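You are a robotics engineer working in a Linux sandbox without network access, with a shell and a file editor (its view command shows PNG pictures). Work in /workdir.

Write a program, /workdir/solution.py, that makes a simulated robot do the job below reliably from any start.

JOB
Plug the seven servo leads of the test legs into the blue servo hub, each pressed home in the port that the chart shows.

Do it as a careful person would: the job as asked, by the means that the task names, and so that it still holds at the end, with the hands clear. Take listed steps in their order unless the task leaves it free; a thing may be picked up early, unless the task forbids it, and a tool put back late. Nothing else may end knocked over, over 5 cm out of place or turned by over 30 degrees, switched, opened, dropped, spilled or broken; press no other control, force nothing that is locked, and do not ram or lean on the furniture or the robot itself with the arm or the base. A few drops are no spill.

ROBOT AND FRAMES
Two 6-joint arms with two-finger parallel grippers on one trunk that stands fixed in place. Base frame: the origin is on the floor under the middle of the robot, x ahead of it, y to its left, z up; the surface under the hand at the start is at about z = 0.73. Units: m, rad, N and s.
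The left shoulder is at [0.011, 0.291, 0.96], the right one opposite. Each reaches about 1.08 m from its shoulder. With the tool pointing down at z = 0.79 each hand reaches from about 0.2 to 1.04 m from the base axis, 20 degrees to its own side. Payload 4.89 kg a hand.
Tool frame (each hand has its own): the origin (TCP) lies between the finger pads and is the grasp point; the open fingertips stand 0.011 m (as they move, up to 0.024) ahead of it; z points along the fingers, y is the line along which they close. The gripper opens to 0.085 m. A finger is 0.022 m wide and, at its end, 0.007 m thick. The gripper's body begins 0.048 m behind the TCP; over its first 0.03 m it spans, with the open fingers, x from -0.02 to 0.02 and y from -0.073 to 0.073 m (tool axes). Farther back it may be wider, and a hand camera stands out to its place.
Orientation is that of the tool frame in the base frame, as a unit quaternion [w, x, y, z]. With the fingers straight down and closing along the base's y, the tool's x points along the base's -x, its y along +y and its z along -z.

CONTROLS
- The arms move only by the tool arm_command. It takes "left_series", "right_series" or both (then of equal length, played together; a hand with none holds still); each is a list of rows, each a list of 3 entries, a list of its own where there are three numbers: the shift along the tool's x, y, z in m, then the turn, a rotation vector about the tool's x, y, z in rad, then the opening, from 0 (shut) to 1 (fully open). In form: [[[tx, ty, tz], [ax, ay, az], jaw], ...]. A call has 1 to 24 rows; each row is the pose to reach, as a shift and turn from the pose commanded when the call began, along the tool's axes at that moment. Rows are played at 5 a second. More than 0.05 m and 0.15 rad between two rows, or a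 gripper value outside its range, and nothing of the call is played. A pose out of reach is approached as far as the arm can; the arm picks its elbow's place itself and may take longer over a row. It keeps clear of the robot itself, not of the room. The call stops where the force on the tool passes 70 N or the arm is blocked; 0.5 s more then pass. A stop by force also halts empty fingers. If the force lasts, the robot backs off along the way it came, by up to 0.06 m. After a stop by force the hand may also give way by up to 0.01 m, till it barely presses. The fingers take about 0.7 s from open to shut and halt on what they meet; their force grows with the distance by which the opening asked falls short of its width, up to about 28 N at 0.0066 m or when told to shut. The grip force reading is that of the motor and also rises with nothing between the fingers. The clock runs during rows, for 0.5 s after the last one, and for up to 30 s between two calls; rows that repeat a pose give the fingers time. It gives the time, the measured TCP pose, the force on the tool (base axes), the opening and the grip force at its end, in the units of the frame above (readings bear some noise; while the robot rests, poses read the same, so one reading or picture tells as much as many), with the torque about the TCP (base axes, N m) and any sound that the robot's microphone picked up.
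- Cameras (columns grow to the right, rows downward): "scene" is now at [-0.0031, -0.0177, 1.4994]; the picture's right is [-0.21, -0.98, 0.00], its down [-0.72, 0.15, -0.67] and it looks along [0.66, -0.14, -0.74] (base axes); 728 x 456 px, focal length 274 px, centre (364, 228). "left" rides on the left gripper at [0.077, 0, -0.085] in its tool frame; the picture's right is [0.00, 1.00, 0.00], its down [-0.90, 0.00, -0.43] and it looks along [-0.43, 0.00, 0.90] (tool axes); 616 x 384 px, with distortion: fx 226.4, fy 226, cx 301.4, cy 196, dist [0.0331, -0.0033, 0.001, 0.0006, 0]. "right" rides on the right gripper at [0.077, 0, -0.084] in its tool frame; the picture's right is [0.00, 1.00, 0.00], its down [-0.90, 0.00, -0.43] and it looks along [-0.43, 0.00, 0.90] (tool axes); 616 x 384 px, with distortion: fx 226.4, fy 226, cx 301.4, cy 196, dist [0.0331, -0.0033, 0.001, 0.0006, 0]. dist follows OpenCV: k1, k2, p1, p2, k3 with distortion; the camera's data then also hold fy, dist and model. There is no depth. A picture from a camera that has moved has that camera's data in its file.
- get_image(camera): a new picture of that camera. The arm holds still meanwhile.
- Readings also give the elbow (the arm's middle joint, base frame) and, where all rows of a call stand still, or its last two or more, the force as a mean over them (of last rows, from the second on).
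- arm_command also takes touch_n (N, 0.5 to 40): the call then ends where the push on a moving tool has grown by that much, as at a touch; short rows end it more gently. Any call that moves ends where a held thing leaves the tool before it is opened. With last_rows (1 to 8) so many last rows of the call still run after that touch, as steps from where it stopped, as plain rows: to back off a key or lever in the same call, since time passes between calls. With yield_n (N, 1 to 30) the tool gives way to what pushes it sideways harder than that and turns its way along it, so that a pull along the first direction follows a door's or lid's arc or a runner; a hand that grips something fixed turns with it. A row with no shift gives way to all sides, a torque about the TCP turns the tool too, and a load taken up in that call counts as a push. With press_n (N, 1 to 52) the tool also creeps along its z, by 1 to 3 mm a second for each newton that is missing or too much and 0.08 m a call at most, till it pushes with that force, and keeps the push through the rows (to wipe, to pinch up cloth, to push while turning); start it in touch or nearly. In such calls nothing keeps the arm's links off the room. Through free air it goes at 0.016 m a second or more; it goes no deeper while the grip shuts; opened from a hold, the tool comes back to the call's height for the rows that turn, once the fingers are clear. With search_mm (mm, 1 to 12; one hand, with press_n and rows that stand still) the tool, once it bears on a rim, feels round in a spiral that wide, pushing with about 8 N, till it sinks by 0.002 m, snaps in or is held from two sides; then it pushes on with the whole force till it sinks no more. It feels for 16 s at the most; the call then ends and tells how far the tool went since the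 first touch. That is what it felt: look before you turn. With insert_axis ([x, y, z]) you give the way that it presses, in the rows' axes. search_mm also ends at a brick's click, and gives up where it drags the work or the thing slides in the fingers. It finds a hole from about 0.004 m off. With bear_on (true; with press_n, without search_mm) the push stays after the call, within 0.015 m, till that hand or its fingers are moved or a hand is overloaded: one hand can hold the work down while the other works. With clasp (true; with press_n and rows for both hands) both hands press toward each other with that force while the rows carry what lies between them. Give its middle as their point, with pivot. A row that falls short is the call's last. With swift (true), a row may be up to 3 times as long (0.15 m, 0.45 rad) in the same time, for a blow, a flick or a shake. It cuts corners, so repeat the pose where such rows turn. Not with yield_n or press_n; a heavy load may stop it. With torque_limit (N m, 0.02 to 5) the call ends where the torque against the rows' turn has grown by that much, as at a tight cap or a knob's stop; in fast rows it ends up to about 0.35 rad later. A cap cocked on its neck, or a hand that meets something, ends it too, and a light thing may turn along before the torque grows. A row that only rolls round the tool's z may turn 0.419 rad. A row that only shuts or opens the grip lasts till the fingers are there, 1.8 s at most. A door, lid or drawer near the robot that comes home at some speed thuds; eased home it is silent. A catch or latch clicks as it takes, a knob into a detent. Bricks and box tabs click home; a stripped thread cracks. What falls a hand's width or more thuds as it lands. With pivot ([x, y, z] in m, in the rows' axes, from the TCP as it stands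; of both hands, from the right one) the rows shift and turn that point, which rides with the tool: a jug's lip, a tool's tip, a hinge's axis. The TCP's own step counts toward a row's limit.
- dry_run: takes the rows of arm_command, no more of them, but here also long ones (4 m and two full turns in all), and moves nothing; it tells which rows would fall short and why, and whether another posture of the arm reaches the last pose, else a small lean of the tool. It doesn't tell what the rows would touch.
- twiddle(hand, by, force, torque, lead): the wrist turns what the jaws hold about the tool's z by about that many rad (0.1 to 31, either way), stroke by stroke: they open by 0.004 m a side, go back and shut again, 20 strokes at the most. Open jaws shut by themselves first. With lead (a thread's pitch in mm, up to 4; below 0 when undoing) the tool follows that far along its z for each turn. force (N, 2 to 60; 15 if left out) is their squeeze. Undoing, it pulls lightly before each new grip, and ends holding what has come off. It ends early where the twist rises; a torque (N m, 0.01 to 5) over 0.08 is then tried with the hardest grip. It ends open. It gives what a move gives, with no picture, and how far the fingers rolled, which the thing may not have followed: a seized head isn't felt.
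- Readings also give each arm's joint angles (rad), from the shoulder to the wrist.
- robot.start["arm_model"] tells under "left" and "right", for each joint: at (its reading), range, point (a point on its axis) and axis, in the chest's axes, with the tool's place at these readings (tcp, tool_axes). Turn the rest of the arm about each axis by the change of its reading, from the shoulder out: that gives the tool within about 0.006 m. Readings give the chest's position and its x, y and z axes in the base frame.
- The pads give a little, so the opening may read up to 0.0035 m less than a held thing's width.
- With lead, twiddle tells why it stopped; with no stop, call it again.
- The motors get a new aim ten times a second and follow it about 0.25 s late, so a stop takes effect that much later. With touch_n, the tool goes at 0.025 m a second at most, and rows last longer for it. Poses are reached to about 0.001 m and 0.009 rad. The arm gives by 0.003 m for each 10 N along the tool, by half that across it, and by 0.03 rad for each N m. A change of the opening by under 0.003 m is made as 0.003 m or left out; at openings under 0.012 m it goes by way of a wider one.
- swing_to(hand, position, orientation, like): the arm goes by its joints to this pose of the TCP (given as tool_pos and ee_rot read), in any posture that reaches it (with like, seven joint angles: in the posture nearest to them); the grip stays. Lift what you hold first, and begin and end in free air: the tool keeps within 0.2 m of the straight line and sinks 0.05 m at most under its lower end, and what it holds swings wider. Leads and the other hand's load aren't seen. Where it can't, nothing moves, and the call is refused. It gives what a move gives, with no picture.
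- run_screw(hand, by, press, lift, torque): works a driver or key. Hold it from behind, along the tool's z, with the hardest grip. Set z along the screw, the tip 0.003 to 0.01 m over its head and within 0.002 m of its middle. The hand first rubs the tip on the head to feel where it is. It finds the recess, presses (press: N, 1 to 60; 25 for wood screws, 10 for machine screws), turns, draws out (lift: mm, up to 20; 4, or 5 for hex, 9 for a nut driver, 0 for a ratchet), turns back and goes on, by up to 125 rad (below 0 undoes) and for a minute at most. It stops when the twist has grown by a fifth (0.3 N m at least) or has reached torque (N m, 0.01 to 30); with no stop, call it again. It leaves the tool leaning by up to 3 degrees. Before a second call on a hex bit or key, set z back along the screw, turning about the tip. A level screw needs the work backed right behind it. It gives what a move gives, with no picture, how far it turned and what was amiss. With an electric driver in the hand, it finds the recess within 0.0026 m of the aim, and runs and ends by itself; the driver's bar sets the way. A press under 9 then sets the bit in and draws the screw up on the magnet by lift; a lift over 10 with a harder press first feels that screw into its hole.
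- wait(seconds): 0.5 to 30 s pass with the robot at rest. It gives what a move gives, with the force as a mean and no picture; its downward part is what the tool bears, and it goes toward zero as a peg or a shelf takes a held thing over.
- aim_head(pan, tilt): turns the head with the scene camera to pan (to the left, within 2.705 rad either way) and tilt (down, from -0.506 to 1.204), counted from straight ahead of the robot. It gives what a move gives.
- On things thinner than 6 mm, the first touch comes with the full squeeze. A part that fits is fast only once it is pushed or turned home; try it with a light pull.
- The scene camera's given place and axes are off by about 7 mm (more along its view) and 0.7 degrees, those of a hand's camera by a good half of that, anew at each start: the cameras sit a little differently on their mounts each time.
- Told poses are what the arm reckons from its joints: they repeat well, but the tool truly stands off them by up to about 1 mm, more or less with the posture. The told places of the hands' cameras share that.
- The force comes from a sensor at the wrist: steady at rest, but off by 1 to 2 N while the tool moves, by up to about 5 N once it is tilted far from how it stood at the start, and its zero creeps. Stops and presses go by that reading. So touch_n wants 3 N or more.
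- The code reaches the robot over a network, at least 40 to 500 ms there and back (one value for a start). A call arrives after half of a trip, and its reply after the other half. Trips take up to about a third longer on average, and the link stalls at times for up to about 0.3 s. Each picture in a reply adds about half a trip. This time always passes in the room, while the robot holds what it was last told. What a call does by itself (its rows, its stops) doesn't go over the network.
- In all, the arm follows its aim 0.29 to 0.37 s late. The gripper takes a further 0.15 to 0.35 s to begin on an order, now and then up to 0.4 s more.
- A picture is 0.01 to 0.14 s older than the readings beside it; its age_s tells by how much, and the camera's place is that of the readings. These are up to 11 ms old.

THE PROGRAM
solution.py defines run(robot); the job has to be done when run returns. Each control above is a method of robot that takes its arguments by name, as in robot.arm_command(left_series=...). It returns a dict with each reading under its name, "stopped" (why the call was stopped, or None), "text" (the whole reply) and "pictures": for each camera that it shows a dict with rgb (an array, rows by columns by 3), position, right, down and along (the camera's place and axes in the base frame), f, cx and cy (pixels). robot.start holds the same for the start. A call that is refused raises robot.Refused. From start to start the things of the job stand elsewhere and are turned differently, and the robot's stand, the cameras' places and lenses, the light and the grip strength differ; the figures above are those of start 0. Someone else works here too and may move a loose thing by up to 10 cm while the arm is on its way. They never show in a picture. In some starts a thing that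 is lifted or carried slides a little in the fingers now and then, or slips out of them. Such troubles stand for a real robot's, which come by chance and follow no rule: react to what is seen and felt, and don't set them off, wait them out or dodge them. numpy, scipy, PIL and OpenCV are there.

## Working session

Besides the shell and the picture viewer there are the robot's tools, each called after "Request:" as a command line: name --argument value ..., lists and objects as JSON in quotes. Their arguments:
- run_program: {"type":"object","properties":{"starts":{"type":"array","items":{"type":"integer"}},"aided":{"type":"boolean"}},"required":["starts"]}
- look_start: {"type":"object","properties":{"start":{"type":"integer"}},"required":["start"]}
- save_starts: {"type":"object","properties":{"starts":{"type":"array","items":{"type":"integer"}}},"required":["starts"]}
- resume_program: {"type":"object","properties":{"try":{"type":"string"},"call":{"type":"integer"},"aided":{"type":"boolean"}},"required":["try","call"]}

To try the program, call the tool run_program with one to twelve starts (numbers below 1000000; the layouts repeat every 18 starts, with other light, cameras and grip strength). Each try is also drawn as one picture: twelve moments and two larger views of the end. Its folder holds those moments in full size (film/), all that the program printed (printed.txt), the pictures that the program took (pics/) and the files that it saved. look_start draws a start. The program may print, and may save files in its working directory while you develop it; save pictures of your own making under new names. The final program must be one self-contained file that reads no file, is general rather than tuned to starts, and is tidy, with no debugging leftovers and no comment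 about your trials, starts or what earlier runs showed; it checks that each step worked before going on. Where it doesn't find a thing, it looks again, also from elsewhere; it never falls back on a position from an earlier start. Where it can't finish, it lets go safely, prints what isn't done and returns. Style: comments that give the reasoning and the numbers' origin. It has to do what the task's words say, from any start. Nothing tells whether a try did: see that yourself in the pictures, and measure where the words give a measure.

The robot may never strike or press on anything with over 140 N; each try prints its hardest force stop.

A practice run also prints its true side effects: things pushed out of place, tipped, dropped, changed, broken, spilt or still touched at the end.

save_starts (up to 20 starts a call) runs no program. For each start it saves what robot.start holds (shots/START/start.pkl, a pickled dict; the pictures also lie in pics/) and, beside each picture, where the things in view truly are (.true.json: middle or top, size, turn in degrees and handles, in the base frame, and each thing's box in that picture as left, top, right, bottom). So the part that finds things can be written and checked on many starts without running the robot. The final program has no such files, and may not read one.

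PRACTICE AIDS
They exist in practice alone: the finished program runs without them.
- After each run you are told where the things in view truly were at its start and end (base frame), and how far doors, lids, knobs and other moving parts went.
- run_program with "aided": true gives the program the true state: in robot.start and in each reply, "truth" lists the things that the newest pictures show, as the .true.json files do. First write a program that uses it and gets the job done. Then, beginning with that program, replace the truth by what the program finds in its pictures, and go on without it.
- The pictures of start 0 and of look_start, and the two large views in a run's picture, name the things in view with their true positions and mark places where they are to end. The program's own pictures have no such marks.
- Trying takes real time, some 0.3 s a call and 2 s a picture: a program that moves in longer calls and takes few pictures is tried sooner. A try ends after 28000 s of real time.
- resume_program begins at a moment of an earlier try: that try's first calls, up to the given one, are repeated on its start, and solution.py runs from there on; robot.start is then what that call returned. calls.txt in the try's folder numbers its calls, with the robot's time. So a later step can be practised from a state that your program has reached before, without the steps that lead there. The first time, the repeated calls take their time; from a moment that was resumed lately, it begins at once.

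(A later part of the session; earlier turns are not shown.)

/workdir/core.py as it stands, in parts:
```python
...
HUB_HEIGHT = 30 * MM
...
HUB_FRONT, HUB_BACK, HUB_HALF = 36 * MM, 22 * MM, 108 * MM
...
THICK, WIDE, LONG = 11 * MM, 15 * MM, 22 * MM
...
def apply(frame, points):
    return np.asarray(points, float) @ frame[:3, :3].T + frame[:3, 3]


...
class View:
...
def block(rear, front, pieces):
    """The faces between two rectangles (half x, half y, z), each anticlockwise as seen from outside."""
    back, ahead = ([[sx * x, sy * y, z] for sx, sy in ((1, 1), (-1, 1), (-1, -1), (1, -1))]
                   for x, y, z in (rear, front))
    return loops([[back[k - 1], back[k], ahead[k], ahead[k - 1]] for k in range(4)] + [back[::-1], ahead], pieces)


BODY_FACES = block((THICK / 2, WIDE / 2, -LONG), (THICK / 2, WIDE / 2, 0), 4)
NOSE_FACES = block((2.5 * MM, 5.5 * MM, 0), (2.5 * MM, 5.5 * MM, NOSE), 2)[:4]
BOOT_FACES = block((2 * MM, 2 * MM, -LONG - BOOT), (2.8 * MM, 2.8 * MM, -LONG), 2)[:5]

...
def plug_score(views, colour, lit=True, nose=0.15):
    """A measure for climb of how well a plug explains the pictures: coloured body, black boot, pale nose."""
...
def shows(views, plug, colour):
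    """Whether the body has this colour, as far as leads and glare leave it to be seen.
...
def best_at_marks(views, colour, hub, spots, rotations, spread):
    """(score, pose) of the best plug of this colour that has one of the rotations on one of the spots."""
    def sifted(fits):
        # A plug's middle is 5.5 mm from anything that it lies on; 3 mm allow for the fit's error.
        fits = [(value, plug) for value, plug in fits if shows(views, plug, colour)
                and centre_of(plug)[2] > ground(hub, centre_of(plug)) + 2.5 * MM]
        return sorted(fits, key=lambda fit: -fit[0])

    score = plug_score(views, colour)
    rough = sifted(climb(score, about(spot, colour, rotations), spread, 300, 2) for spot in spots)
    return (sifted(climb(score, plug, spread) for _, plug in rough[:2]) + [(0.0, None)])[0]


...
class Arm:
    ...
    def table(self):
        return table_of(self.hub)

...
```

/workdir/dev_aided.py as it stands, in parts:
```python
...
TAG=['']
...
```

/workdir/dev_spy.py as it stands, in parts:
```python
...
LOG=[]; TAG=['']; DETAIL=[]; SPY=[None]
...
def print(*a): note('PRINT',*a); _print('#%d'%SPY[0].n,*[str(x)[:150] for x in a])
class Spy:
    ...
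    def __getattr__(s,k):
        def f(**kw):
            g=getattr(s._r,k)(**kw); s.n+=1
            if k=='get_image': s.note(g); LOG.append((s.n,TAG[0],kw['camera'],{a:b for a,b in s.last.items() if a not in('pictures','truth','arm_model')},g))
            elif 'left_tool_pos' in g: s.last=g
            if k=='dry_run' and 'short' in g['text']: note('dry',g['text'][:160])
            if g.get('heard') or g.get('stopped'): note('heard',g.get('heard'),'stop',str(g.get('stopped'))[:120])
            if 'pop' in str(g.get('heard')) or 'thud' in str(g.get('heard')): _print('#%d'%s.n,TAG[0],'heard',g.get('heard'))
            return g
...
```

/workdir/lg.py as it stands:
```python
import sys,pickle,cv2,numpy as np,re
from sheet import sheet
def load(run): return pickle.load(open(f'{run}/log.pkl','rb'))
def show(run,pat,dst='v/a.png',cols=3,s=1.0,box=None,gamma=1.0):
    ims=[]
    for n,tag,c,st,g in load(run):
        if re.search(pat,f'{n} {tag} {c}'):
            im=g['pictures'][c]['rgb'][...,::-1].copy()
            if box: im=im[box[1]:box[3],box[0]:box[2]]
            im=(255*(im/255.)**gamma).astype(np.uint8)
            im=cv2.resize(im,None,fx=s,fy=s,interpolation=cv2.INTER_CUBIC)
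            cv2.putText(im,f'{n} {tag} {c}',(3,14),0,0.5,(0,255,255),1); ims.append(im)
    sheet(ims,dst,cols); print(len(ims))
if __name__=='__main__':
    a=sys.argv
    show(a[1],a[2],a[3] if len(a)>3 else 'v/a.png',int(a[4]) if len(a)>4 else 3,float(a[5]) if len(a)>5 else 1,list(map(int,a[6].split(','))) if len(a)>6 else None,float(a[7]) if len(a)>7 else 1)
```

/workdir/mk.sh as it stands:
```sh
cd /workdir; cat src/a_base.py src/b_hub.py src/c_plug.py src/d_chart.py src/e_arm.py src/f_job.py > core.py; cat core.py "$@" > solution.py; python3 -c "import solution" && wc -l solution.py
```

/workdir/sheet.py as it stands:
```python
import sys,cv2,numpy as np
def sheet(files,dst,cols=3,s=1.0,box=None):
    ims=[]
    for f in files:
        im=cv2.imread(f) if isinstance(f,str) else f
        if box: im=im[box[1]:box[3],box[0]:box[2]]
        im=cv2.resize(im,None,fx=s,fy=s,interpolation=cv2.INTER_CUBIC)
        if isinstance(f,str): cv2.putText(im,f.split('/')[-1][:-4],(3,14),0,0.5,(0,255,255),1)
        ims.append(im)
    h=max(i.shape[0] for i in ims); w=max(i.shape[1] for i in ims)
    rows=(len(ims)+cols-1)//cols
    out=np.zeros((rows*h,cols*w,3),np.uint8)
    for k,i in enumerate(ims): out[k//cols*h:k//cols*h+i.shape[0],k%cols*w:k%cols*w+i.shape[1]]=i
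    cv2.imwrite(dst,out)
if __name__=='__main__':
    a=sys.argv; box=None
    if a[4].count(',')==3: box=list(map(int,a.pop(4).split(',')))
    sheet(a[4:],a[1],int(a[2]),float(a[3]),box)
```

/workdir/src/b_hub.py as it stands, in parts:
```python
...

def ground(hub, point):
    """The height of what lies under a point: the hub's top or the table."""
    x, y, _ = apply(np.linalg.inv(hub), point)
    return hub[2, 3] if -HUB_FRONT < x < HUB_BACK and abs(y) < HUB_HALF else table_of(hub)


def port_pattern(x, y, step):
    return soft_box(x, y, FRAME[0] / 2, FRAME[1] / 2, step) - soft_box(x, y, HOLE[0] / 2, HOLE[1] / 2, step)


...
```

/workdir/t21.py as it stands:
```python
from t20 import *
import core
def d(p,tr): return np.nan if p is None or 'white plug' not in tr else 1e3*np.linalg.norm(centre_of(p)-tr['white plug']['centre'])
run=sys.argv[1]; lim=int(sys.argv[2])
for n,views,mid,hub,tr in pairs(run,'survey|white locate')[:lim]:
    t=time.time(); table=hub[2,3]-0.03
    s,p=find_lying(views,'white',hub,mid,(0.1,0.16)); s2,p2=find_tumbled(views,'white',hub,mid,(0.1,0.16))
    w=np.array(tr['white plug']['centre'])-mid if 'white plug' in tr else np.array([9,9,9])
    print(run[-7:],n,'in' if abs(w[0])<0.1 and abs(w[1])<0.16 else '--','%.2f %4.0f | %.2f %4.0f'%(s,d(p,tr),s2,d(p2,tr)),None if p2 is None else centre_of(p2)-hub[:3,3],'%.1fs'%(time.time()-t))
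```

View /workdir/v/a.png

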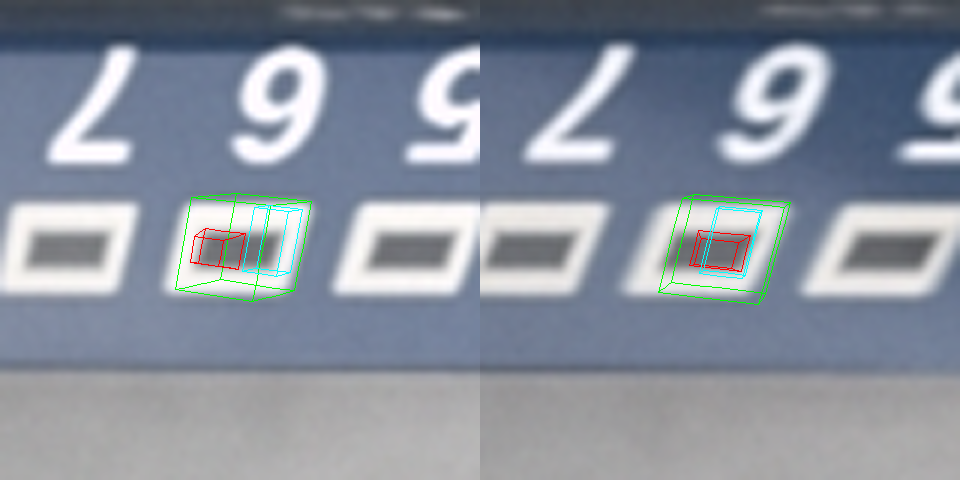

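```bash
cd /workdir && python3 - <<'E'
s=open('src/c_plug.py').read()
old=s[s.index('    def sifted'):s.index('    score = plug_score(views, colour)\n    rough')]
new='''    def sifted(fits):
        fits = [(value, plug) for value, plug in fits
                if shows(views, plug, colour) and not buried(hub, apply(plug, BODY_CORE))]
        return sorted(fits, key=lambda fit: -fit[0])

'''
s=s.replace(old,new)
s=s.replace('''BOOT_FACES = block(''','''# The body at half its size: what is left to test for overlaps when a fit is 3 mm off.
BODY_CORE = (BODY_FACES.reshape(-1, 3) - [0, 0, LONG / 2]) / 2
BOOT_FACES = block(''')
open('src/c_plug.py','w').write(s)
s=open('src/b_hub.py').read()
old=s[s.index('def ground'):s.index('def port_pattern')]
new='''def buried(hub, points):
    """Whether any of the points lies within the hub or under the table."""
    x, y, z = apply(np.linalg.inv(hub), points).T
    return (z < np.where((-HUB_FRONT < x) & (x < HUB_BACK) & (abs(y) < HUB_HALF), 0, -HUB_HEIGHT)).any()


'''
s=s.replace(old,new)
open('src/b_hub.py','w').write(s)
# dev guard: stop a run that goes on too long
s=open('dev_spy.py').read()
s=s.replace("            g=getattr(s._r,k)(**kw); s.n+=1\n","            if s.n>LIMIT and TAG[0]!='end': raise KeyError('too many calls')\n            g=getattr(s._r,k)(**kw); s.n+=1\n").replace("LOG=[];","LIMIT=430; LOG=[];")
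open('dev_spy.py','w').write(s)
E
sh mk.sh dev_spy.py; python3 t21.py runs/015_start2 5; python3 -c "
from core import *
print(BODY_CORE.min(0),BODY_CORE.max(0))"
```

```text
1324 solution.py
_start2 38 -- 0.39    2 | 0.42   13 [ 0.081  0.07  -0.018] 2.2s
_start2 44 in 0.69    2 | 0.70    2 [ 0.087  0.062 -0.024] 2.1s
_start2 49 -- 0.29  281 | 0.31  281 [-0.05  -0.182 -0.025] 2.1s
_start2 55 in 0.74    2 | 0.76    2 [ 0.089  0.062 -0.027] 2.1s
_start2 70 in 0.76    2 | 0.76    3 [ 0.072  0.06  -0.024] 2.2s
[-0.00275 -0.00375 -0.0165 ] [ 0.00275  0.00375 -0.0055 ]
```

Request:
run_program --starts '[2,11,0,3,4,6,8,9]' --aided true

```text
start 2: the program ran to its end; ended at 447 s after 247 calls; force stops 0; side effects: none; picture: runs/016_start2/film.png
truly, at the start (base frame, m): red lead middle [0.662, 0.026, 0.759]; red plug middle [0.516, 0.137, 0.735], turned 96.0 degrees; yellow lead middle [0.663, 0.003, 0.747]; yellow plug middle [0.55, 0.08, 0.735], turned 89.0 degrees; blue lead middle [0.643, -0.026, 0.735]; blue plug middle [0.53, 0.03, 0.735], turned 98.0 degrees; white lead middle [0.675, -0.151, 0.779]; white plug middle [0.644, -0.088, 0.735], turned 8.0 degrees; green lead middle [0.609, -0.262, 0.737]; green plug middle [0.479, -0.34, 0.735], turned 86.0 degrees; orange lead middle [0.667, -0.293, 0.747]; orange plug middle [0.548, -0.352, 0.735], turned 98.0 degrees; purple lead middle [0.665, -0.334, 0.76]; purple plug middle [0.532, -0.463, 0.735], turned 85.0 degrees; port chart middle [0.841, 0.177, 0.815], turned -69.0 degrees; mini servo middle [0.642, -0.61, 0.749], turned -82.0 degrees
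truly, at the end (base frame, m): red lead middle [0.663, -0.07, 0.786]; red plug middle [0.556, -0.095, 0.771], turned 91.0 degrees; yellow lead middle [0.606, -0.12, 0.775]; yellow plug middle [0.556, -0.206, 0.771], turned 90.0 degrees; blue lead middle [0.635, -0.063, 0.774]; blue plug middle [0.556, -0.066, 0.77], turned 90.0 degrees; white lead middle [0.629, -0.181, 0.816]; white plug middle [0.556, -0.177, 0.771], turned 88.0 degrees; green lead middle [0.625, -0.164, 0.789]; green plug middle [0.556, -0.123, 0.771], turned 90.0 degrees; orange lead middle [0.64, -0.258, 0.77]; orange plug middle [0.556, -0.235, 0.771], turned 91.0 degrees; purple lead middle [0.635, -0.226, 0.786]; purple plug middle [0.556, -0.15, 0.77], turned 90.0 degrees; mini servo middle [0.526, -0.61, 0.749], turned -99.0 degrees; mini servo middle [0.584, -0.61, 0.749], turned -78.0 degrees
#64 white laid out from c [ 0.645  -0.0878  0.7367] yaw 7 tilt 90 up 1.00 to c [ 0.6452 -0.0878  0.7367] yaw  right
#243 rises p -0.8 o -0.0 g -0.2 w -1.0 b 0.0 y -0.8 r 0.2
#246 All seven leads are plugged in.

start 11: the program ran to its end; ended at 727 s after 432 calls; force stops 0; side effects: wr right hip plug is still touched; picture: runs/016_start11/film.png
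truly, at the start (base frame, m): red lead middle [0.686, 0.121, 0.758]; red plug middle [0.557, 0.225, 0.735], turned 86.0 degrees; yellow lead middle [0.621, 0.106, 0.749]; yellow plug middle [0.499, 0.219, 0.735], turned 92.0 degrees; blue lead middle [0.612, 0.068, 0.738]; blue plug middle [0.485, 0.152, 0.735], turned 91.0 degrees; white lead middle [0.668, -0.085, 0.781]; white plug middle [0.631, -0.048, 0.735], turned -3.0 degrees; green lead middle [0.625, -0.157, 0.735]; green plug middle [0.497, -0.188, 0.735], turned 94.0 degrees; orange lead middle [0.674, -0.195, 0.747]; orange plug middle [0.565, -0.252, 0.735], turned 90.0 degrees; purple lead middle [0.679, -0.233, 0.759]; purple plug middle [0.552, -0.37, 0.735], turned 93.0 degrees; mini servo middle [0.526, -0.51, 0.749], turned -99.0 degrees; mini servo middle [0.584, -0.51, 0.749], turned -78.0 degrees
truly, at the end (base frame, m): red lead middle [0.64, 0.045, 0.797]; red plug middle [0.556, 0.006, 0.812], turned 90.0 degrees; yellow lead middle [0.613, -0.03, 0.775]; yellow plug middle [0.556, -0.106, 0.77], turned 90.0 degrees; blue lead middle [0.612, 0.068, 0.738]; blue plug middle [0.485, 0.152, 0.735], turned 91.0 degrees; white lead middle [0.687, 0.002, 0.819]; white plug middle [0.724, 0.034, 0.751], turned -104.0 degrees; green lead middle [0.614, -0.083, 0.769]; green plug middle [0.556, -0.021, 0.771], turned 89.0 degrees; orange lead middle [0.638, -0.158, 0.771]; orange plug middle [0.556, -0.135, 0.771], turned 90.0 degrees; purple lead middle [0.636, -0.127, 0.784]; purple plug middle [0.556, -0.05, 0.77], turned 90.0 degrees; mini servo middle [0.526, -0.51, 0.749], turned -99.0 degrees; mini servo middle [0.584, -0.51, 0.749], turned -78.0 degrees
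#63 white laid out from c [ 0.6305 -0.048   0.736 ] yaw -3 tilt 90 up 1.00 to c [ 0.6305 -0.048   0.736 ] yaw  right
#67 white plug: it is no longer where it was
#83 white laid out from c [ 0.63   -0.0479  0.736 ] yaw -2 tilt 90 up 1.00 to c [ 0.63   -0.0479  0.736 ] yaw  right
#87 white plug: it is no longer where it was
#103 white laid out from c [ 0.6294 -0.0477  0.736 ] yaw -1 tilt 90 up 1.00 to c [ 0.6294 -0.0597  0.736 ] yaw  right
#117 white laid out from c [ 0.6305 -0.0575  0.7353] yaw 4 tilt 90 up 1.00 to c [ 0.6305 -0.0695  0.736 ] yaw  right
#121 white plug: it is no longer where it was
#216 white plug: the fingers shut to 1.9 mm
#304 white plug: the fingers shut to 1.9 mm
#319 green laid out from c [ 0.4965 -0.1868  0.7353] yaw 94 tilt 90 up 1.00 to c [ 0.4965 -0.1866  0.736 ] yaw  right
self.connect(colour)
    ~~~~~~~~~~~~^^^^^^^^
  File "solution.py", line 1159, in connect
    hold = self.plug_in(arm, colour, self.regard(arm, colour, hold))
                                     ~~~~~~~~~~~^^^^^^^^^^^^^^^^^^^
  File "solution.py", line 1280, in g
    try: out=f(self,*a,**k)
             ~^^^^^^^^^^^^^
  File "solution.py", line 975, in regard
    score, plug = climb(plug_score([arm.look()], colour, lit=False), arm.pose @ np.linalg.inv(hold),
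                                    ~~~~~~~~^^
  File "solution.py", line 644, in look
    return View(self.robot.get_image(camera=self.name)["pictures"][self.name], self.mount)
                ~~~~~~~~~~~~~~~~~~~~^^^^^^^^^^^^^^^^^^
  File "solution.py", line 1263, in f
    if s.n>LIMIT and TAG[0]!='end': raise KeyError('too many calls')
                                    ^^^^^^^^^^^^^^^^^^^^^^^^^^^^^^^^
KeyError: 'too many calls'

start 0: the program ran to its end; ended at 392 s after 249 calls; force stops 0; side effects: none; picture: runs/016_start0/film.png
truly, at the start (base frame, m): red lead middle [0.703, 0.027, 0.759]; red plug middle [0.556, 0.147, 0.735], turned 91.0 degrees; yellow lead middle [0.688, -0.002, 0.747]; yellow plug middle [0.555, 0.065, 0.735], turned 90.0 degrees; blue lead middle [0.674, -0.04, 0.735]; blue plug middle [0.545, -0.005, 0.735], turned 92.0 degrees; white lead middle [0.722, -0.17, 0.779]; white plug middle [0.682, -0.124, 0.735], turned 8.0 degrees; green lead middle [0.711, -0.272, 0.735]; green plug middle [0.607, -0.322, 0.735], turned 95.0 degrees; orange lead middle [0.717, -0.303, 0.747]; orange plug middle [0.606, -0.386, 0.735], turned 93.0 degrees; purple lead middle [0.722, -0.328, 0.759]; purple plug middle [0.585, -0.445, 0.735], turned 87.0 degrees; mini servo middle [0.634, -0.61, 0.749], turned -78.0 degrees; mini servo middle [0.576, -0.61, 0.749], turned -99.0 degrees
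truly, at the end (base frame, m): red lead middle [0.708, -0.053, 0.785]; red plug middle [0.606, -0.094, 0.77], turned 90.0 degrees; yellow lead middle [0.661, -0.117, 0.775]; yellow plug middle [0.606, -0.206, 0.77], turned 90.0 degrees; blue lead middle [0.684, -0.059, 0.769]; blue plug middle [0.606, -0.066, 0.77], turned 90.0 degrees; white lead middle [0.68, -0.184, 0.812]; white plug middle [0.606, -0.177, 0.771], turned 89.0 degrees; green lead middle [0.666, -0.186, 0.778]; green plug middle [0.606, -0.123, 0.771], turned 90.0 degrees; orange lead middle [0.692, -0.255, 0.774]; orange plug middle [0.606, -0.234, 0.771], turned 91.0 degrees; purple lead middle [0.681, -0.227, 0.784]; purple plug middle [0.606, -0.15, 0.77], turned 90.0 degrees; mini servo middle [0.576, -0.61, 0.749], turned -99.0 degrees; mini servo middle [0.634, -0.61, 0.749], turned -78.0 degrees
#64 white laid out from c [ 0.6808 -0.1245  0.7367] yaw 7 tilt 90 up 1.00 to c [ 0.6808 -0.1725  0.7367] yaw  right
#245 rises p -0.9 o -0.9 g -0.4 w -1.0 b -1.0 y -0.8 r -0.6
#248 All seven leads are plugged in.

start 3: the program ran to its end; ended at 760 s after 432 calls; force stops 0; side effects: none; picture: runs/016_start3/film.png
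truly, at the start (base frame, m): red lead middle [0.656, 0.077, 0.759]; red plug middle [0.51, 0.203, 0.735], turned 84.0 degrees; yellow lead middle [0.626, 0.055, 0.748]; yellow plug middle [0.499, 0.155, 0.735], turned 95.0 degrees; blue lead middle [0.633, 0.019, 0.735]; blue plug middle [0.511, 0.075, 0.735], turned 85.0 degrees; white lead middle [0.677, -0.104, 0.779]; white plug middle [0.649, -0.043, 0.735], turned 6.0 degrees; green lead middle [0.629, -0.216, 0.735]; green plug middle [0.503, -0.265, 0.735], turned 90.0 degrees; orange lead middle [0.656, -0.248, 0.747]; orange plug middle [0.533, -0.313, 0.735], turned 89.0 degrees; purple lead middle [0.686, -0.276, 0.759]; purple plug middle [0.565, -0.385, 0.735], turned 83.0 degrees; port chart middle [0.787, 0.271, 0.815], turned -87.0 degrees; mini servo middle [0.526, -0.56, 0.749], turned -99.0 degrees
truly, at the end (base frame, m): red lead middle [0.641, 0.069, 0.762]; yellow lead middle [0.614, -0.077, 0.778]; yellow plug middle [0.556, -0.156, 0.77], turned 90.0 degrees; blue lead middle [0.637, -0.013, 0.782]; blue plug middle [0.556, -0.016, 0.77], turned 90.0 degrees; white lead middle [0.631, -0.131, 0.815]; white plug middle [0.556, -0.128, 0.771], turned 90.0 degrees; green lead middle [0.62, -0.134, 0.781]; green plug middle [0.557, -0.072, 0.771], turned 89.0 degrees; orange lead middle [0.639, -0.205, 0.773]; orange plug middle [0.556, -0.184, 0.77], turned 90.0 degrees; purple lead middle [0.631, -0.177, 0.784]; purple plug middle [0.556, -0.1, 0.77], turned 90.0 degrees; mini servo middle [0.526, -0.56, 0.749], turned -99.0 degrees; mini servo middle [0.584, -0.56, 0.749], turned -78.0 degrees; mini servo middle [0.642, -0.56, 0.749], turned -82.0 degrees
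#64 white laid out from c [ 0.649  -0.0421  0.7368] yaw 6 tilt 90 up 1.00 to c [ 0.625  -0.0421  0.7368] yaw  right
#211 red miss
#219 red miss
#227 red miss
#235 red miss
#243 red miss
#251 red miss
#259 red miss
#261 red plug: it does not go in; laying it down for a new grip
#278 red laid out from c [0.5068 0.2017 0.739 ] yaw 77 tilt 71 up 0.95 to c [0.5105 0.2034 0.7368] yaw 85  left
#292 red laid out from c [0.5095 0.2019 0.7385] yaw 74 tilt 73 up -0.95 to c [0.5105 0.2034 0.7368] yaw 85  left
#306 red laid out from c [0.5092 0.2017 0.738 ] yaw 74 tilt 74 up -0.96 to c [0.5105 0.2034 0.7368] yaw 85  left
#321 red laid out from c [0.5094 0.2021 0.7392] yaw 73 tilt 71 up -0.94 to c [0.5105 0.2034 0.7368] yaw 85  left
#344 red miss
#353 red miss
#363 red miss
#371 red miss
#381 red miss
#389 red miss
#398 red miss
#400 red plug: it does not go in; laying it down for a new grip
ion.py", line 1224, in work
    rises = {colour: plug[2, 3] - self.hub[2, 3] for colour, plug in self.inspect().items()}
                                                                     ~~~~~~~~~~~~^^
  File "solution.py", line 1280, in g
    try: out=f(self,*a,**k)
             ~^^^^^^^^^^^^^
  File "solution.py", line 1195, in inspect
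    arm.move(goals[1])
    ~~~~~~~~^^^^^^^^^^
  File "solution.py", line 678, in move
    self.play(part + part[-1:], **options)
    ~~~~~~~~~^^^^^^^^^^^^^^^^^^^^^^^^^^^^^
  File "solution.py", line 666, in play
    self.reply = self.robot.arm_command(**self.rows(poses), **options)
                 ~~~~~~~~~~~~~~~~~~~~~~^^^^^^^^^^^^^^^^^^^^^^^^^^^^^^^
  File "solution.py", line 1263, in f
    if s.n>LIMIT and TAG[0]!='end': raise KeyError('too many calls')
                                    ^^^^^^^^^^^^^^^^^^^^^^^^^^^^^^^^
KeyError: 'too many calls'

start 4: the program ran to its end; ended at 410 s after 248 calls; force stops 0; side effects: none; picture: runs/016_start4/film.png
truly, at the start (base frame, m): red lead middle [0.736, 0.07, 0.758]; red plug middle [0.605, 0.167, 0.735], turned 90.0 degrees; yellow lead middle [0.693, 0.051, 0.747]; yellow plug middle [0.564, 0.129, 0.735], turned 90.0 degrees; blue lead middle [0.66, 0.01, 0.736]; blue plug middle [0.528, 0.086, 0.735], turned 83.0 degrees; white lead middle [0.711, -0.1, 0.779]; white plug middle [0.671, -0.036, 0.735], turned 4.0 degrees; green lead middle [0.7, -0.223, 0.735]; green plug middle [0.589, -0.274, 0.735], turned 91.0 degrees; orange lead middle [0.722, -0.254, 0.747]; orange plug middle [0.615, -0.339, 0.735], turned 96.0 degrees; purple lead middle [0.703, -0.281, 0.76]; purple plug middle [0.564, -0.409, 0.735], turned 84.0 degrees; port chart middle [0.837, 0.202, 0.815], turned -86.0 degrees; mini servo middle [0.576, -0.56, 0.749], turned -99.0 degrees
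truly, at the end (base frame, m): red lead middle [0.71, -0.008, 0.78]; red plug middle [0.606, -0.044, 0.77], turned 90.0 degrees; yellow lead middle [0.662, -0.073, 0.78]; yellow plug middle [0.606, -0.156, 0.77], turned 90.0 degrees; blue lead middle [0.681, -0.012, 0.766]; blue plug middle [0.606, -0.016, 0.77], turned 90.0 degrees; white lead middle [0.678, -0.132, 0.814]; white plug middle [0.606, -0.127, 0.771], turned 90.0 degrees; green lead middle [0.668, -0.137, 0.778]; green plug middle [0.606, -0.073, 0.771], turned 90.0 degrees; orange lead middle [0.692, -0.204, 0.774]; orange plug middle [0.606, -0.184, 0.771], turned 91.0 degrees; purple lead middle [0.69, -0.177, 0.786]; purple plug middle [0.606, -0.1, 0.771], turned 90.0 degrees; mini servo middle [0.576, -0.56, 0.749], turned -99.0 degrees; mini servo middle [0.634, -0.56, 0.749], turned -78.0 degrees
#65 white laid out from c [ 0.6703 -0.0359  0.7352] yaw 4 tilt 90 up 1.00 to c [ 0.6823 -0.0359  0.7352] yaw  right
#244 rises p -0.5 o -1.1 g 0.7 w -1.2 b -0.3 y -1.0 r -0.0
#247 All seven leads are plugged in.

start 6: the program ran to its end; ended at 427 s after 251 calls; force stops 0; side effects: none; picture: runs/016_start6/film.png
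truly, at the start (base frame, m): red lead middle [0.705, 0.22, 0.759]; red plug middle [0.549, 0.316, 0.735], turned 93.0 degrees; yellow lead middle [0.701, 0.201, 0.747]; yellow plug middle [0.578, 0.268, 0.735], turned 96.0 degrees; blue lead middle [0.67, 0.157, 0.735]; blue plug middle [0.539, 0.19, 0.735], turned 95.0 degrees; white lead middle [0.717, 0.036, 0.779]; white plug middle [0.686, 0.091, 0.735], turned -3.0 degrees; green lead middle [0.674, -0.065, 0.735]; green plug middle [0.547, -0.119, 0.735], turned 85.0 degrees; orange lead middle [0.702, -0.098, 0.747]; orange plug middle [0.577, -0.162, 0.735], turned 92.0 degrees; purple lead middle [0.713, -0.119, 0.759]; purple plug middle [0.562, -0.206, 0.735], turned 86.0 degrees; mini servo middle [0.576, -0.41, 0.749], turned -99.0 degrees; port chart middle [0.906, 0.267, 0.815], turned -87.0 degrees
truly, at the end (base frame, m): red lead middle [0.714, 0.146, 0.783]; red plug middle [0.606, 0.105, 0.771], turned 90.0 degrees; yellow lead middle [0.662, 0.085, 0.783]; yellow plug middle [0.607, -0.006, 0.771], turned 90.0 degrees; blue lead middle [0.684, 0.141, 0.767]; blue plug middle [0.606, 0.134, 0.771], turned 90.0 degrees; white lead middle [0.721, 0.013, 0.786]; white plug middle [0.643, 0.013, 0.763], turned 80.0 degrees; green lead middle [0.667, 0.016, 0.768]; green plug middle [0.606, 0.077, 0.771], turned 90.0 degrees; orange lead middle [0.696, -0.061, 0.772]; orange plug middle [0.606, -0.034, 0.771], turned 91.0 degrees; purple lead middle [0.685, -0.03, 0.78]; purple plug middle [0.607, 0.05, 0.771], turned 89.0 degrees; mini servo middle [0.576, -0.41, 0.749], turned -99.0 degrees; mini servo middle [0.57, -0.485, 0.749], turned -84.0 degrees
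#64 white laid out from c [0.6863 0.0914 0.7365] yaw -4 tilt 90 up 1.00 to c [0.6863 0.0914 0.7365] yaw -4  right
#82 white miss
#247 rises p -0.7 o -1.1 g -0.2 w -2.0 b -0.4 y -0.8 r -0.2
#250 All seven leads are plugged in.

start 8: the program ran to its end; ended at 438 s after 245 calls; force stops 0; side effects: none; picture: runs/016_start8/film.png
truly, at the start (base frame, m): red lead middle [0.656, 0.227, 0.759]; red plug middle [0.511, 0.345, 0.735], turned 92.0 degrees; yellow lead middle [0.652, 0.206, 0.747]; yellow plug middle [0.534, 0.3, 0.735], turned 87.0 degrees; blue lead middle [0.614, 0.159, 0.735]; blue plug middle [0.48, 0.215, 0.735], turned 95.0 degrees; white lead middle [0.666, 0.013, 0.781]; white plug middle [0.628, 0.047, 0.735], turned -4.0 degrees; green lead middle [0.627, -0.068, 0.735]; green plug middle [0.502, -0.125, 0.735], turned 85.0 degrees; orange lead middle [0.659, -0.105, 0.747]; orange plug middle [0.544, -0.189, 0.735], turned 88.0 degrees; purple lead middle [0.674, -0.126, 0.759]; purple plug middle [0.538, -0.242, 0.735], turned 96.0 degrees; port chart middle [0.784, 0.338, 0.815], turned -94.0 degrees; mini servo middle [0.584, -0.41, 0.749], turned -78.0 degrees
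truly, at the end (base frame, m): red lead middle [0.659, 0.144, 0.788]; red plug middle [0.556, 0.106, 0.771], turned 91.0 degrees; yellow lead middle [0.605, 0.085, 0.79]; yellow plug middle [0.555, -0.006, 0.773], turned 91.0 degrees; blue lead middle [0.634, 0.135, 0.772]; blue plug middle [0.556, 0.134, 0.77], turned 90.0 degrees; white lead middle [0.633, 0.023, 0.815]; white plug middle [0.556, 0.023, 0.771], turned 89.0 degrees; green lead middle [0.623, 0.018, 0.78]; green plug middle [0.556, 0.078, 0.771], turned 90.0 degrees; orange lead middle [0.644, -0.058, 0.774]; orange plug middle [0.556, -0.035, 0.771], turned 91.0 degrees; purple lead middle [0.624, -0.028, 0.783]; purple plug middle [0.556, 0.05, 0.77], turned 90.0 degrees; mini servo middle [0.526, -0.41, 0.749], turned -99.0 degrees; mini servo middle [0.52, -0.485, 0.749], turned -84.0 degrees
#61 white laid out from c [0.6281 0.0461 0.7359] yaw -3 tilt 90 up 1.00 to c [0.6401 0.0461 0.7361] yaw -3  right
#241 rises p -1.2 o -0.7 g -0.9 w -1.9 b -0.9 y 0.9 r -0.3
#244 All seven leads are plugged in.

start 9: the program ran to its end; ended at 775 s after 432 calls; force stops 0; side effects: none; picture: runs/016_start9/film.png
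truly, at the start (base frame, m): red lead middle [0.715, 0.081, 0.759]; red plug middle [0.581, 0.213, 0.735], turned 87.0 degrees; yellow lead middle [0.711, 0.059, 0.747]; yellow plug middle [0.602, 0.161, 0.735], turned 85.0 degrees; blue lead middle [0.676, 0.026, 0.736]; blue plug middle [0.559, 0.118, 0.735], turned 86.0 degrees; white lead middle [0.708, -0.109, 0.779]; white plug middle [0.662, -0.053, 0.735], turned 3.0 degrees; green lead middle [0.688, -0.218, 0.735]; green plug middle [0.569, -0.264, 0.735], turned 88.0 degrees; orange lead middle [0.71, -0.254, 0.747]; orange plug middle [0.595, -0.33, 0.735], turned 83.0 degrees; purple lead middle [0.736, -0.272, 0.758]; purple plug middle [0.608, -0.381, 0.735], turned 96.0 degrees; mini servo middle [0.692, -0.56, 0.749], turned -82.0 degrees; mini servo middle [0.634, -0.56, 0.749], turned -78.0 degrees
truly, at the end (base frame, m): red lead middle [0.715, 0.081, 0.759]; red plug middle [0.581, 0.213, 0.735], turned 87.0 degrees; yellow lead middle [0.715, 0.059, 0.747]; yellow plug middle [0.612, 0.17, 0.735], turned 80.0 degrees; blue lead middle [0.677, 0.026, 0.736]; blue plug middle [0.562, 0.117, 0.735], turned 87.0 degrees; white lead middle [0.706, -0.113, 0.812]; white plug middle [0.739, -0.077, 0.747], turned -10.0 degrees; green lead middle [0.665, -0.133, 0.773]; green plug middle [0.606, -0.071, 0.771], turned 90.0 degrees; orange lead middle [0.721, -0.254, 0.746]; orange plug middle [0.596, -0.328, 0.735], turned 88.0 degrees; purple lead middle [0.691, -0.093, 0.813]; purple plug middle [0.606, -0.1, 0.77], turned 90.0 degrees; mini servo middle [0.634, -0.56, 0.749], turned -78.0 degrees; mini servo middle [0.576, -0.56, 0.749], turned -99.0 degrees
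#63 white laid out from c [ 0.6619 -0.0534  0.7361] yaw 2 tilt 90 up 1.00 to c [ 0.6859 -0.1014  0.7361] yaw  right
#67 white plug: it is no longer where it was
#124 white laid out from c [ 0.6633 -0.0813  0.7412] yaw 169 tilt 73 up -0.00 to c [ 0.6856 -0.1735  0.7361] yaw  right
#139 white laid out from c [ 0.6738 -0.1681  0.7431] yaw 101 tilt 71 up -0.37 to c [ 0.6856 -0.1735  0.7361] yaw  right
#154 white laid out from c [ 0.678  -0.1719  0.7429] yaw 81 tilt 71 up 0.52 to c [ 0.6856 -0.1735  0.7361] yaw  right
#169 white laid out from c [ 0.6815 -0.1547  0.736 ] yaw 108 tilt 90 up 1.00 to c [ 0.6699 -0.155   0.7361] yaw  left
#185 white miss
#193 white miss
#201 white miss
#209 white miss
#217 white miss
#227 white miss
#235 white miss
#237 white plug: it does not go in; laying it down for a new grip
#243 white locate heard thud
#316 white plug: it is not to be seen
#379 purple plug: the fingers shut to 0.0 mm
#392 purple plug: the fingers shut to 0.0 mm
#407 purple laid out from c [0.5938 0.1497 0.7361] yaw 27 tilt 90 up 1.00 to c [0.618  0.1137 0.7361] yaw 12  left
", line 1241, in run
    job.work()
    ~~~~~~~~^^
  File "solution.py", line 1223, in work
    self.connect(colour)
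    ~~~~~~~~~~~~^^^^^^^^
  File "solution.py", line 1148, in connect
    plug = self.locate(colour)
  File "solution.py", line 1280, in g
    try: out=f(self,*a,**k)
             ~^^^^^^^^^^^^^
  File "solution.py", line 901, in locate
    arm, views = self.look_down(middle, yaw)
                 ~~~~~~~~~~~~~~^^^^^^^^^^^^^
  File "solution.py", line 886, in look_down
    first = arm.look()
  File "solution.py", line 644, in look
    return View(self.robot.get_image(camera=self.name)["pictures"][self.name], self.mount)
                ~~~~~~~~~~~~~~~~~~~~^^^^^^^^^^^^^^^^^^
  File "solution.py", line 1263, in f
    if s.n>LIMIT and TAG[0]!='end': raise KeyError('too many calls')
                                    ^^^^^^^^^^^^^^^^^^^^^^^^^^^^^^^^
KeyError: 'too many calls'
```

```bash
cd /workdir; sed -n '/^#5[0-9] /,/^#105 /p' runs/016_start6/detail.txt | cut -c1-170 | head -50; grep -E "inspect white|PRINT" runs/016_start6/detail.txt; python3 lg.py runs/016_start6 '^(6[5-9]|[78][0-9]|9[0-9]) white|inspect' v/a.png 4 1.5 150,60,470,320
```

```text
#55 find_lying white 0.70 c [0.6863 0.0914 0.7365] yaw -4 tilt 90 up 1.00
#55 find_tumbled white 0.72 c [0.6866 0.0917 0.7364] yaw -2 tilt 94 up 0.99
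#55 white located c [0.6863 0.0914 0.7365] yaw -4 tilt 90 up 1.00 truth [0.686, 0.091, 0.735] yaw -3.0 tilt 90
#64 PRINT white laid out from c [0.6863 0.0914 0.7365] yaw -4 tilt 90 up 1.00 to c [0.6863 0.0914 0.7365] yaw -4  right
#68   fit pick 0.73
#71 white picked c [0.6866 0.0867 0.7351] yaw -5 tilt 90 up 1.00 truth [0.685, 0.088, 0.735] yaw -5.0 tilt 90 hold [ 0.1274  0.     -0.3772] right 0.015
#74   fit regard 0.12
#74 white regard [ 0.1274  0.     -0.3772] c [0.6066 0.0209 0.8096] yaw 198 tilt 0 up -0.00 truth [0.605, 0.022, 0.822] yaw 89.0 tilt 1
#76   fit regard 0.01
#76 white regard [ 0.1274  0.     -0.3772] c [0.6068 0.021  0.7836] yaw 216 tilt 0 up -0.00 truth [0.605, 0.022, 0.796] yaw 89.0 tilt 1
#78   bear [-0.3 -0.3  4.4] [ 0.3 -0.4  0.2]
#79   bear [-0.3 -0.3  0.2] [ 0.  -0.1  0.5]
#80   bear [-0.3 -0.5 -2.4] [-0.4 -0.8  3.5]
#81   bear [-0.3 -0.5 -2.4] [-1.  -2.1 11.3]
#82   bear [-0.2 -0.5 -2.3] [-1.2 -3.3 19.6]
#83   fit regard 0.12
#83 white regard [ 0.1274  0.     -0.3772] c [0.6065 0.0209 0.7678] yaw -90 tilt 1 up -0.01 truth [0.605, 0.022, 0.78] yaw 89.0 tilt 1
#84   bear [-0.2 -0.4 -2.3] [2.2 2.4 6. ]
#86 let go 0.0178
#91 find_lying green 0.75 c [ 0.5481 -0.1193  0.7351] yaw 85 tilt 90 up 1.00
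#91 find_tumbled green 0.00 None
#91 green located c [ 0.5481 -0.1193  0.7351] yaw 85 tilt 90 up 1.00 truth [0.547, -0.119, 0.735] yaw 85.0 tilt 90
#95   fit pick 0.86
#98 green picked c [ 0.5482 -0.1192  0.7351] yaw 85 tilt 90 up 1.00 truth [0.547, -0.119, 0.735] yaw 85.0 tilt 90 hold [-0.2726  0.      0.2303] right 0.015
#101   fit regard 0.54
#101 green regard [-0.2726  0.3833 -0.5743] c [0.6065 0.0777 0.809 ] yaw 15 tilt 0 up 0.00 truth [0.606, 0.079, 0.809] yaw 90.0 tilt 1
#103   fit regard 0.47
#103 green regard [-0.2726  0.1174 -0.5863] c [0.6063 0.0777 0.7829] yaw 15 tilt 0 up 0.00 truth [0.606, 0.079, 0.783] yaw 90.0 tilt 1
#105   bear [-0.8  0.1  7.3] [-2.3 -2.3  7. ]
#64 PRINT white laid out from c [0.6863 0.0914 0.7365] yaw -4 tilt 90 up 1.00 to c [0.6863 0.0914 0.7365] yaw -4  right
#247 inspect white c [0.6066 0.0224 0.7695] yaw 56 tilt 5 up 0.07 truth [0.643, 0.013, 0.763] yaw 80.0 tilt 96
#247 PRINT rises p -0.7 o -1.1 g -0.2 w -2.0 b -0.4 y -0.8 r -0.2
#250 PRINT All seven leads are plugged in.
6
```

View /workdir/v/a.png

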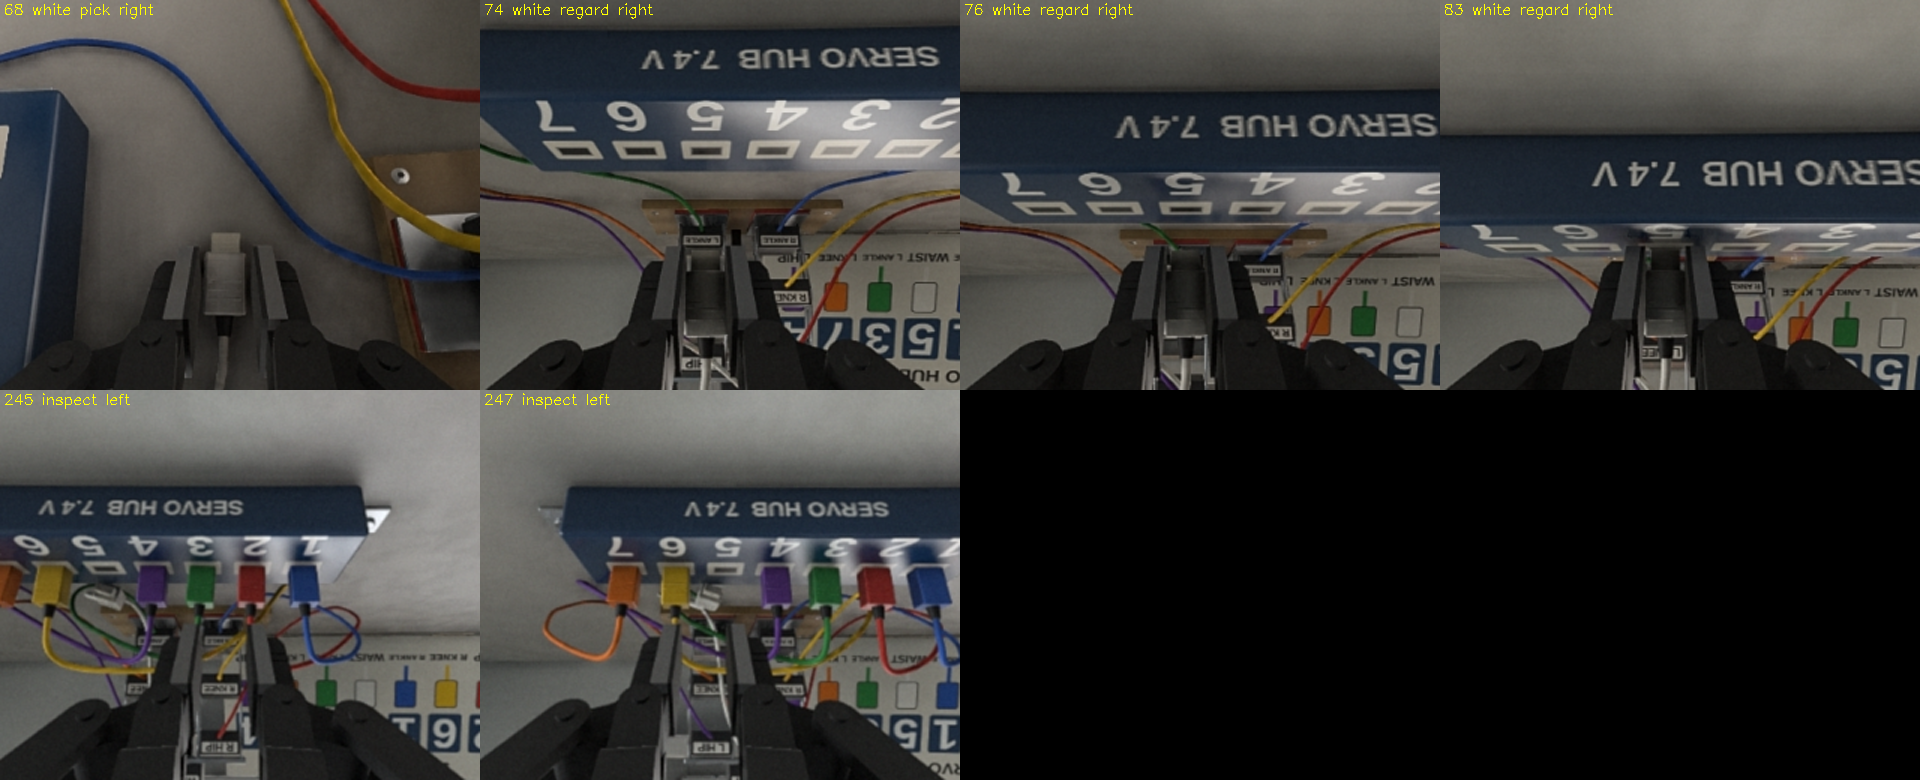

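```bash
cd /workdir && sed -n '/^#19[0-9] /,/^#236 /p' runs/016_start3/detail.txt | cut -c1-170 | head -60; echo ...; grep -E "red (picked|regard)" runs/016_start3/detail.txt | tail -19 | cut -c1-170; echo; sed -n '/yellow located/,/let go/p' runs/016_start8/detail.txt | cut -c1-170; grep "inspect yellow" runs/016_start8/detail.txt; python3 lg.py runs/016_start3 '^(19[0-9]|20[0-9]|21[0-5]|33[0-9]|34[0-5]) red (pick|regard)' v/a.png 4 1.5 150,60,470,320
```

```text
#194 find_lying red 0.81 c [0.5105 0.2034 0.7368] yaw 85 tilt 90 up 1.00
#194 red located c [0.5105 0.2034 0.7368] yaw 85 tilt 90 up 1.00 truth [0.51, 0.203, 0.735] yaw 84.0 tilt 90
#198   fit pick 0.91
#201 red picked c [0.5108 0.2035 0.7368] yaw 85 tilt 90 up 1.00 truth [0.51, 0.203, 0.735] yaw 84.0 tilt 90 hold [-0.5396  0.     -0.4729] left 0.0151
#203   fit regard 0.53
#203 red regard [-0.5396 -1.0754  0.2288] c [ 0.5556 -0.0422  0.8121] yaw 12 tilt 0 up 0.00 truth [0.557, -0.043, 0.81] yaw 90.0 tilt 1
#205   fit regard 0.49
#205 red regard [-0.5396 -0.8216  0.4482] c [ 0.5555 -0.0434  0.7847] yaw 16 tilt 0 up 0.00 truth [0.556, -0.044, 0.783] yaw 90.0 tilt 1
#207   bear [-1.   0.   6.9] [-0.2  0.   5.5]
#208   bear [-1.1 -0.1  5.1] [-0.2  0.5 10.8]
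#209   bear [-1.  -0.4  4.8] [-1.1  2.5 17.3]
#210   bear [-1.   0.   3.2] [-1.2  1.1 19.8]
#211   bear [-1.  -0.   3.1] [-1.3  3.2 21.6]
#212   fit regard 0.45
#212 red regard [-0.5396 -0.6941  0.0918] c [ 0.555  -0.0433  0.7746] yaw 238 tilt 1 up -0.02 truth [0.556, -0.044, 0.773] yaw 91.0 tilt 1
#215   fit regard 0.52
#215 red regard [-0.5396 -0.7011  0.4117] c [ 0.557  -0.0437  0.7843] yaw 209 tilt 0 up -0.00 truth [0.558, -0.044, 0.783] yaw 90.0 tilt 0
#217   bear [1.9 0.2 8.4] [0.2 1.5 8.8]
#218   bear [1.9 0.2 8.3] [-1.2  2.4 17.4]
#219   bear [1.8 0.1 8.4] [-1.1  2.7 19.5]
#220   fit regard 0.42
#220 red regard [-0.5396 -1.0761  0.2267] c [ 0.5578 -0.0428  0.78  ] yaw 254 tilt 1 up -0.02 truth [0.559, -0.043, 0.778] yaw 91.0 tilt 0
#223   fit regard 0.54
#223 red regard [-0.5396 -0.6922  0.475 ] c [ 0.5535 -0.0433  0.7844] yaw 96 tilt 0 up 0.00 truth [0.554, -0.044, 0.783] yaw 90.0 tilt 1
#225   bear [-2.9 -1.   8.6] [-0.5  0.6  8.7]
#226   bear [-2.9 -0.9  8.5] [-3.   2.1 15.7]
#227   bear [-3.  -0.9  8.5] [-1.3 -0.3 21.4]
#228   fit regard 0.43
#228 red regard [-0.5396 -0.5987 -0.0344] c [ 0.553  -0.0442  0.7798] yaw 255 tilt 1 up -0.02 truth [0.554, -0.044, 0.779] yaw 91.0 tilt 1
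#231   fit regard 0.45
#231 red regard [-0.5396 -0.7821  0.5971] c [ 0.5601 -0.0433  0.7851] yaw 256 tilt 0 up -0.00 truth [0.561, -0.044, 0.783] yaw 91.0 tilt 0
#233   bear [ 3.8 -0.3  8.6] [-0.7  0.6  9. ]
#234   bear [ 3.8 -0.2  8.5] [-0.8  1.7 17.4]
#235   bear [ 3.6 -0.3  8.4] [ 1.4 -1.3 21. ]
#236   fit regard 0.40
...
#252 red regard [-0.5396 -0.8598  0.168 ] c [ 0.5616 -0.0436  0.78  ] yaw 264 tilt 1 up -0.02 truth [0.562, -0.044, 0.778] yaw 90.0 tilt 1
#255 red regard [-0.5396 -1.0355  0.6385] c [ 0.5494 -0.043   0.785 ] yaw -45 tilt 0 up -0.00 truth [0.55, -0.044, 0.783] yaw 90.0 tilt 1
#260 red regard [-0.5396 -0.8377  0.6001] c [ 0.5496 -0.0436  0.7803] yaw 265 tilt 1 up -0.03 truth [0.55, -0.044, 0.778] yaw 91.0 tilt 1
#335 red picked c [0.5083 0.2021 0.7368] yaw 72 tilt 90 up 1.00 truth [0.509, 0.201, 0.738] yaw 73.0 tilt 73 hold [-0.2396  0.     -0.1839] left 0.0148
#337 red regard [-0.2396 -0.703   0.5215] c [ 0.5554 -0.043   0.8123] yaw 43 tilt 0 up 0.00 truth [0.553, -0.043, 0.812] yaw 90.0 tilt 16
#339 red regard [-0.2396 -0.6651  0.3931] c [ 0.5558 -0.0429  0.7853] yaw 36 tilt 0 up 0.00 truth [0.554, -0.043, 0.785] yaw 90.0 tilt 16
#345 red regard [-0.2396 -0.6332  0.3177] c [ 0.5553 -0.0433  0.7776] yaw 254 tilt 1 up -0.02 truth [0.553, -0.044, 0.777] yaw 90.0 tilt 18
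#348 red regard [-0.2396 -1.2059  0.9932] c [ 0.5576 -0.0432  0.7851] yaw 122 tilt 0 up 0.00 truth [0.556, -0.044, 0.784] yaw 90.0 tilt 16
#354 red regard [-0.2396 -0.7642  0.1976] c [ 0.557  -0.0437  0.7779] yaw 250 tilt 2 up -0.03 truth [0.555, -0.044, 0.778] yaw 90.0 tilt 18
#357 red regard [-0.2396 -0.7561  0.6962] c [ 0.5535 -0.0438  0.7844] yaw 166 tilt 0 up 0.00 truth [0.552, -0.044, 0.784] yaw 90.0 tilt 16
#364 red regard [-0.2396 -0.5637  0.3521] c [ 0.5527 -0.0438  0.7757] yaw 266 tilt 1 up -0.03 truth [0.551, -0.044, 0.776] yaw 90.0 tilt 18
#367 red regard [-0.2396 -0.5654  0.3006] c [ 0.5601 -0.0432  0.7844] yaw -35 tilt 0 up -0.00 truth [0.558, -0.043, 0.784] yaw 90.0 tilt 17
#372 red regard [-0.2396 -0.4574 -0.2881] c [ 0.5596 -0.0434  0.7778] yaw -88 tilt 1 up -0.02 truth [0.558, -0.044, 0.778] yaw 91.0 tilt 18
#375 red regard [-0.2396 -0.7346  0.7675] c [ 0.5517 -0.0434  0.7853] yaw 7 tilt 0 up 0.00 truth [0.55, -0.044, 0.785] yaw 90.0 tilt 17
#382 red regard [-0.2396 -0.6728  0.5232] c [ 0.552  -0.0437  0.7757] yaw 258 tilt 1 up -0.03 truth [0.55, -0.044, 0.776] yaw 90.0 tilt 20
#385 red regard [-0.2396 -0.7337  0.4124] c [ 0.5617 -0.0427  0.7849] yaw 221 tilt 0 up -0.00 truth [0.56, -0.043, 0.785] yaw 90.0 tilt 19
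#390 red regard [-0.2396 -0.7475 -0.0987] c [ 0.561  -0.0435  0.7773] yaw 245 tilt 1 up -0.02 truth [0.559, -0.044, 0.778] yaw 90.0 tilt 20
#393 red regard [-0.2396 -0.3397  1.2949] c [ 0.55   -0.0433  0.7859] yaw 18 tilt 0 up 0.00 truth [0.548, -0.043, 0.785] yaw 90.0 tilt 18
#399 red regard [-0.2396 -0.6744  1.2072] c [ 0.5494 -0.0432  0.7788] yaw 261 tilt 1 up -0.03 truth [0.548, -0.044, 0.778] yaw 90.0 tilt 20

#165 yellow located c [0.5335 0.2999 0.7361] yaw 88 tilt 90 up 1.00 truth [0.534, 0.3, 0.735] yaw 87.0 tilt 90
#169   fit pick 0.87
#172 yellow picked c [0.5333 0.2999 0.7361] yaw 88 tilt 90 up 1.00 truth [0.534, 0.3, 0.735] yaw 87.0 tilt 90 hold [ 0.0258  0.     -0.1213] left 0.0147
#175   fit regard 0.67
#175 yellow regard [ 0.0258 -0.4835 -2.7241] c [ 0.5565 -0.0047  0.8083] yaw 2 tilt 0 up 0.00 truth [0.556, -0.005, 0.808] yaw 90.0 tilt 4
#177   fit regard 0.68
#177 yellow regard [ 0.0258 -0.3759 -2.4643] c [ 0.5553 -0.0056  0.7843] yaw 2 tilt 0 up 0.00 truth [0.555, -0.006, 0.784] yaw 90.0 tilt 4
#179   bear [ 0.3 -0.4  6.4] [ 1.8 -0.5  4.3]
#180   bear [ 0.4 -0.4  5.8] [-0.9  0.5 11.4]
#181   bear [ 0.6 -0.5  3.6] [-1.1  1.4 14.5]
#182 heard snap stop None
#182   bear [ 0.2 -0.4  1.2] [-1.6  1.5 16.2]
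#183   bear [ 0.1 -0.3  1. ] [-1.3 -0.2 21. ]
#184   bear [ 0.2 -0.4  1.3] [ 1.5 -1.5  1.3]
#186 let go 0.0173
#241 inspect yellow c [ 0.5561 -0.0057  0.772 ] yaw 79 tilt 1 up 0.02 truth [0.555, -0.006, 0.773] yaw 91.0 tilt 3
9
```

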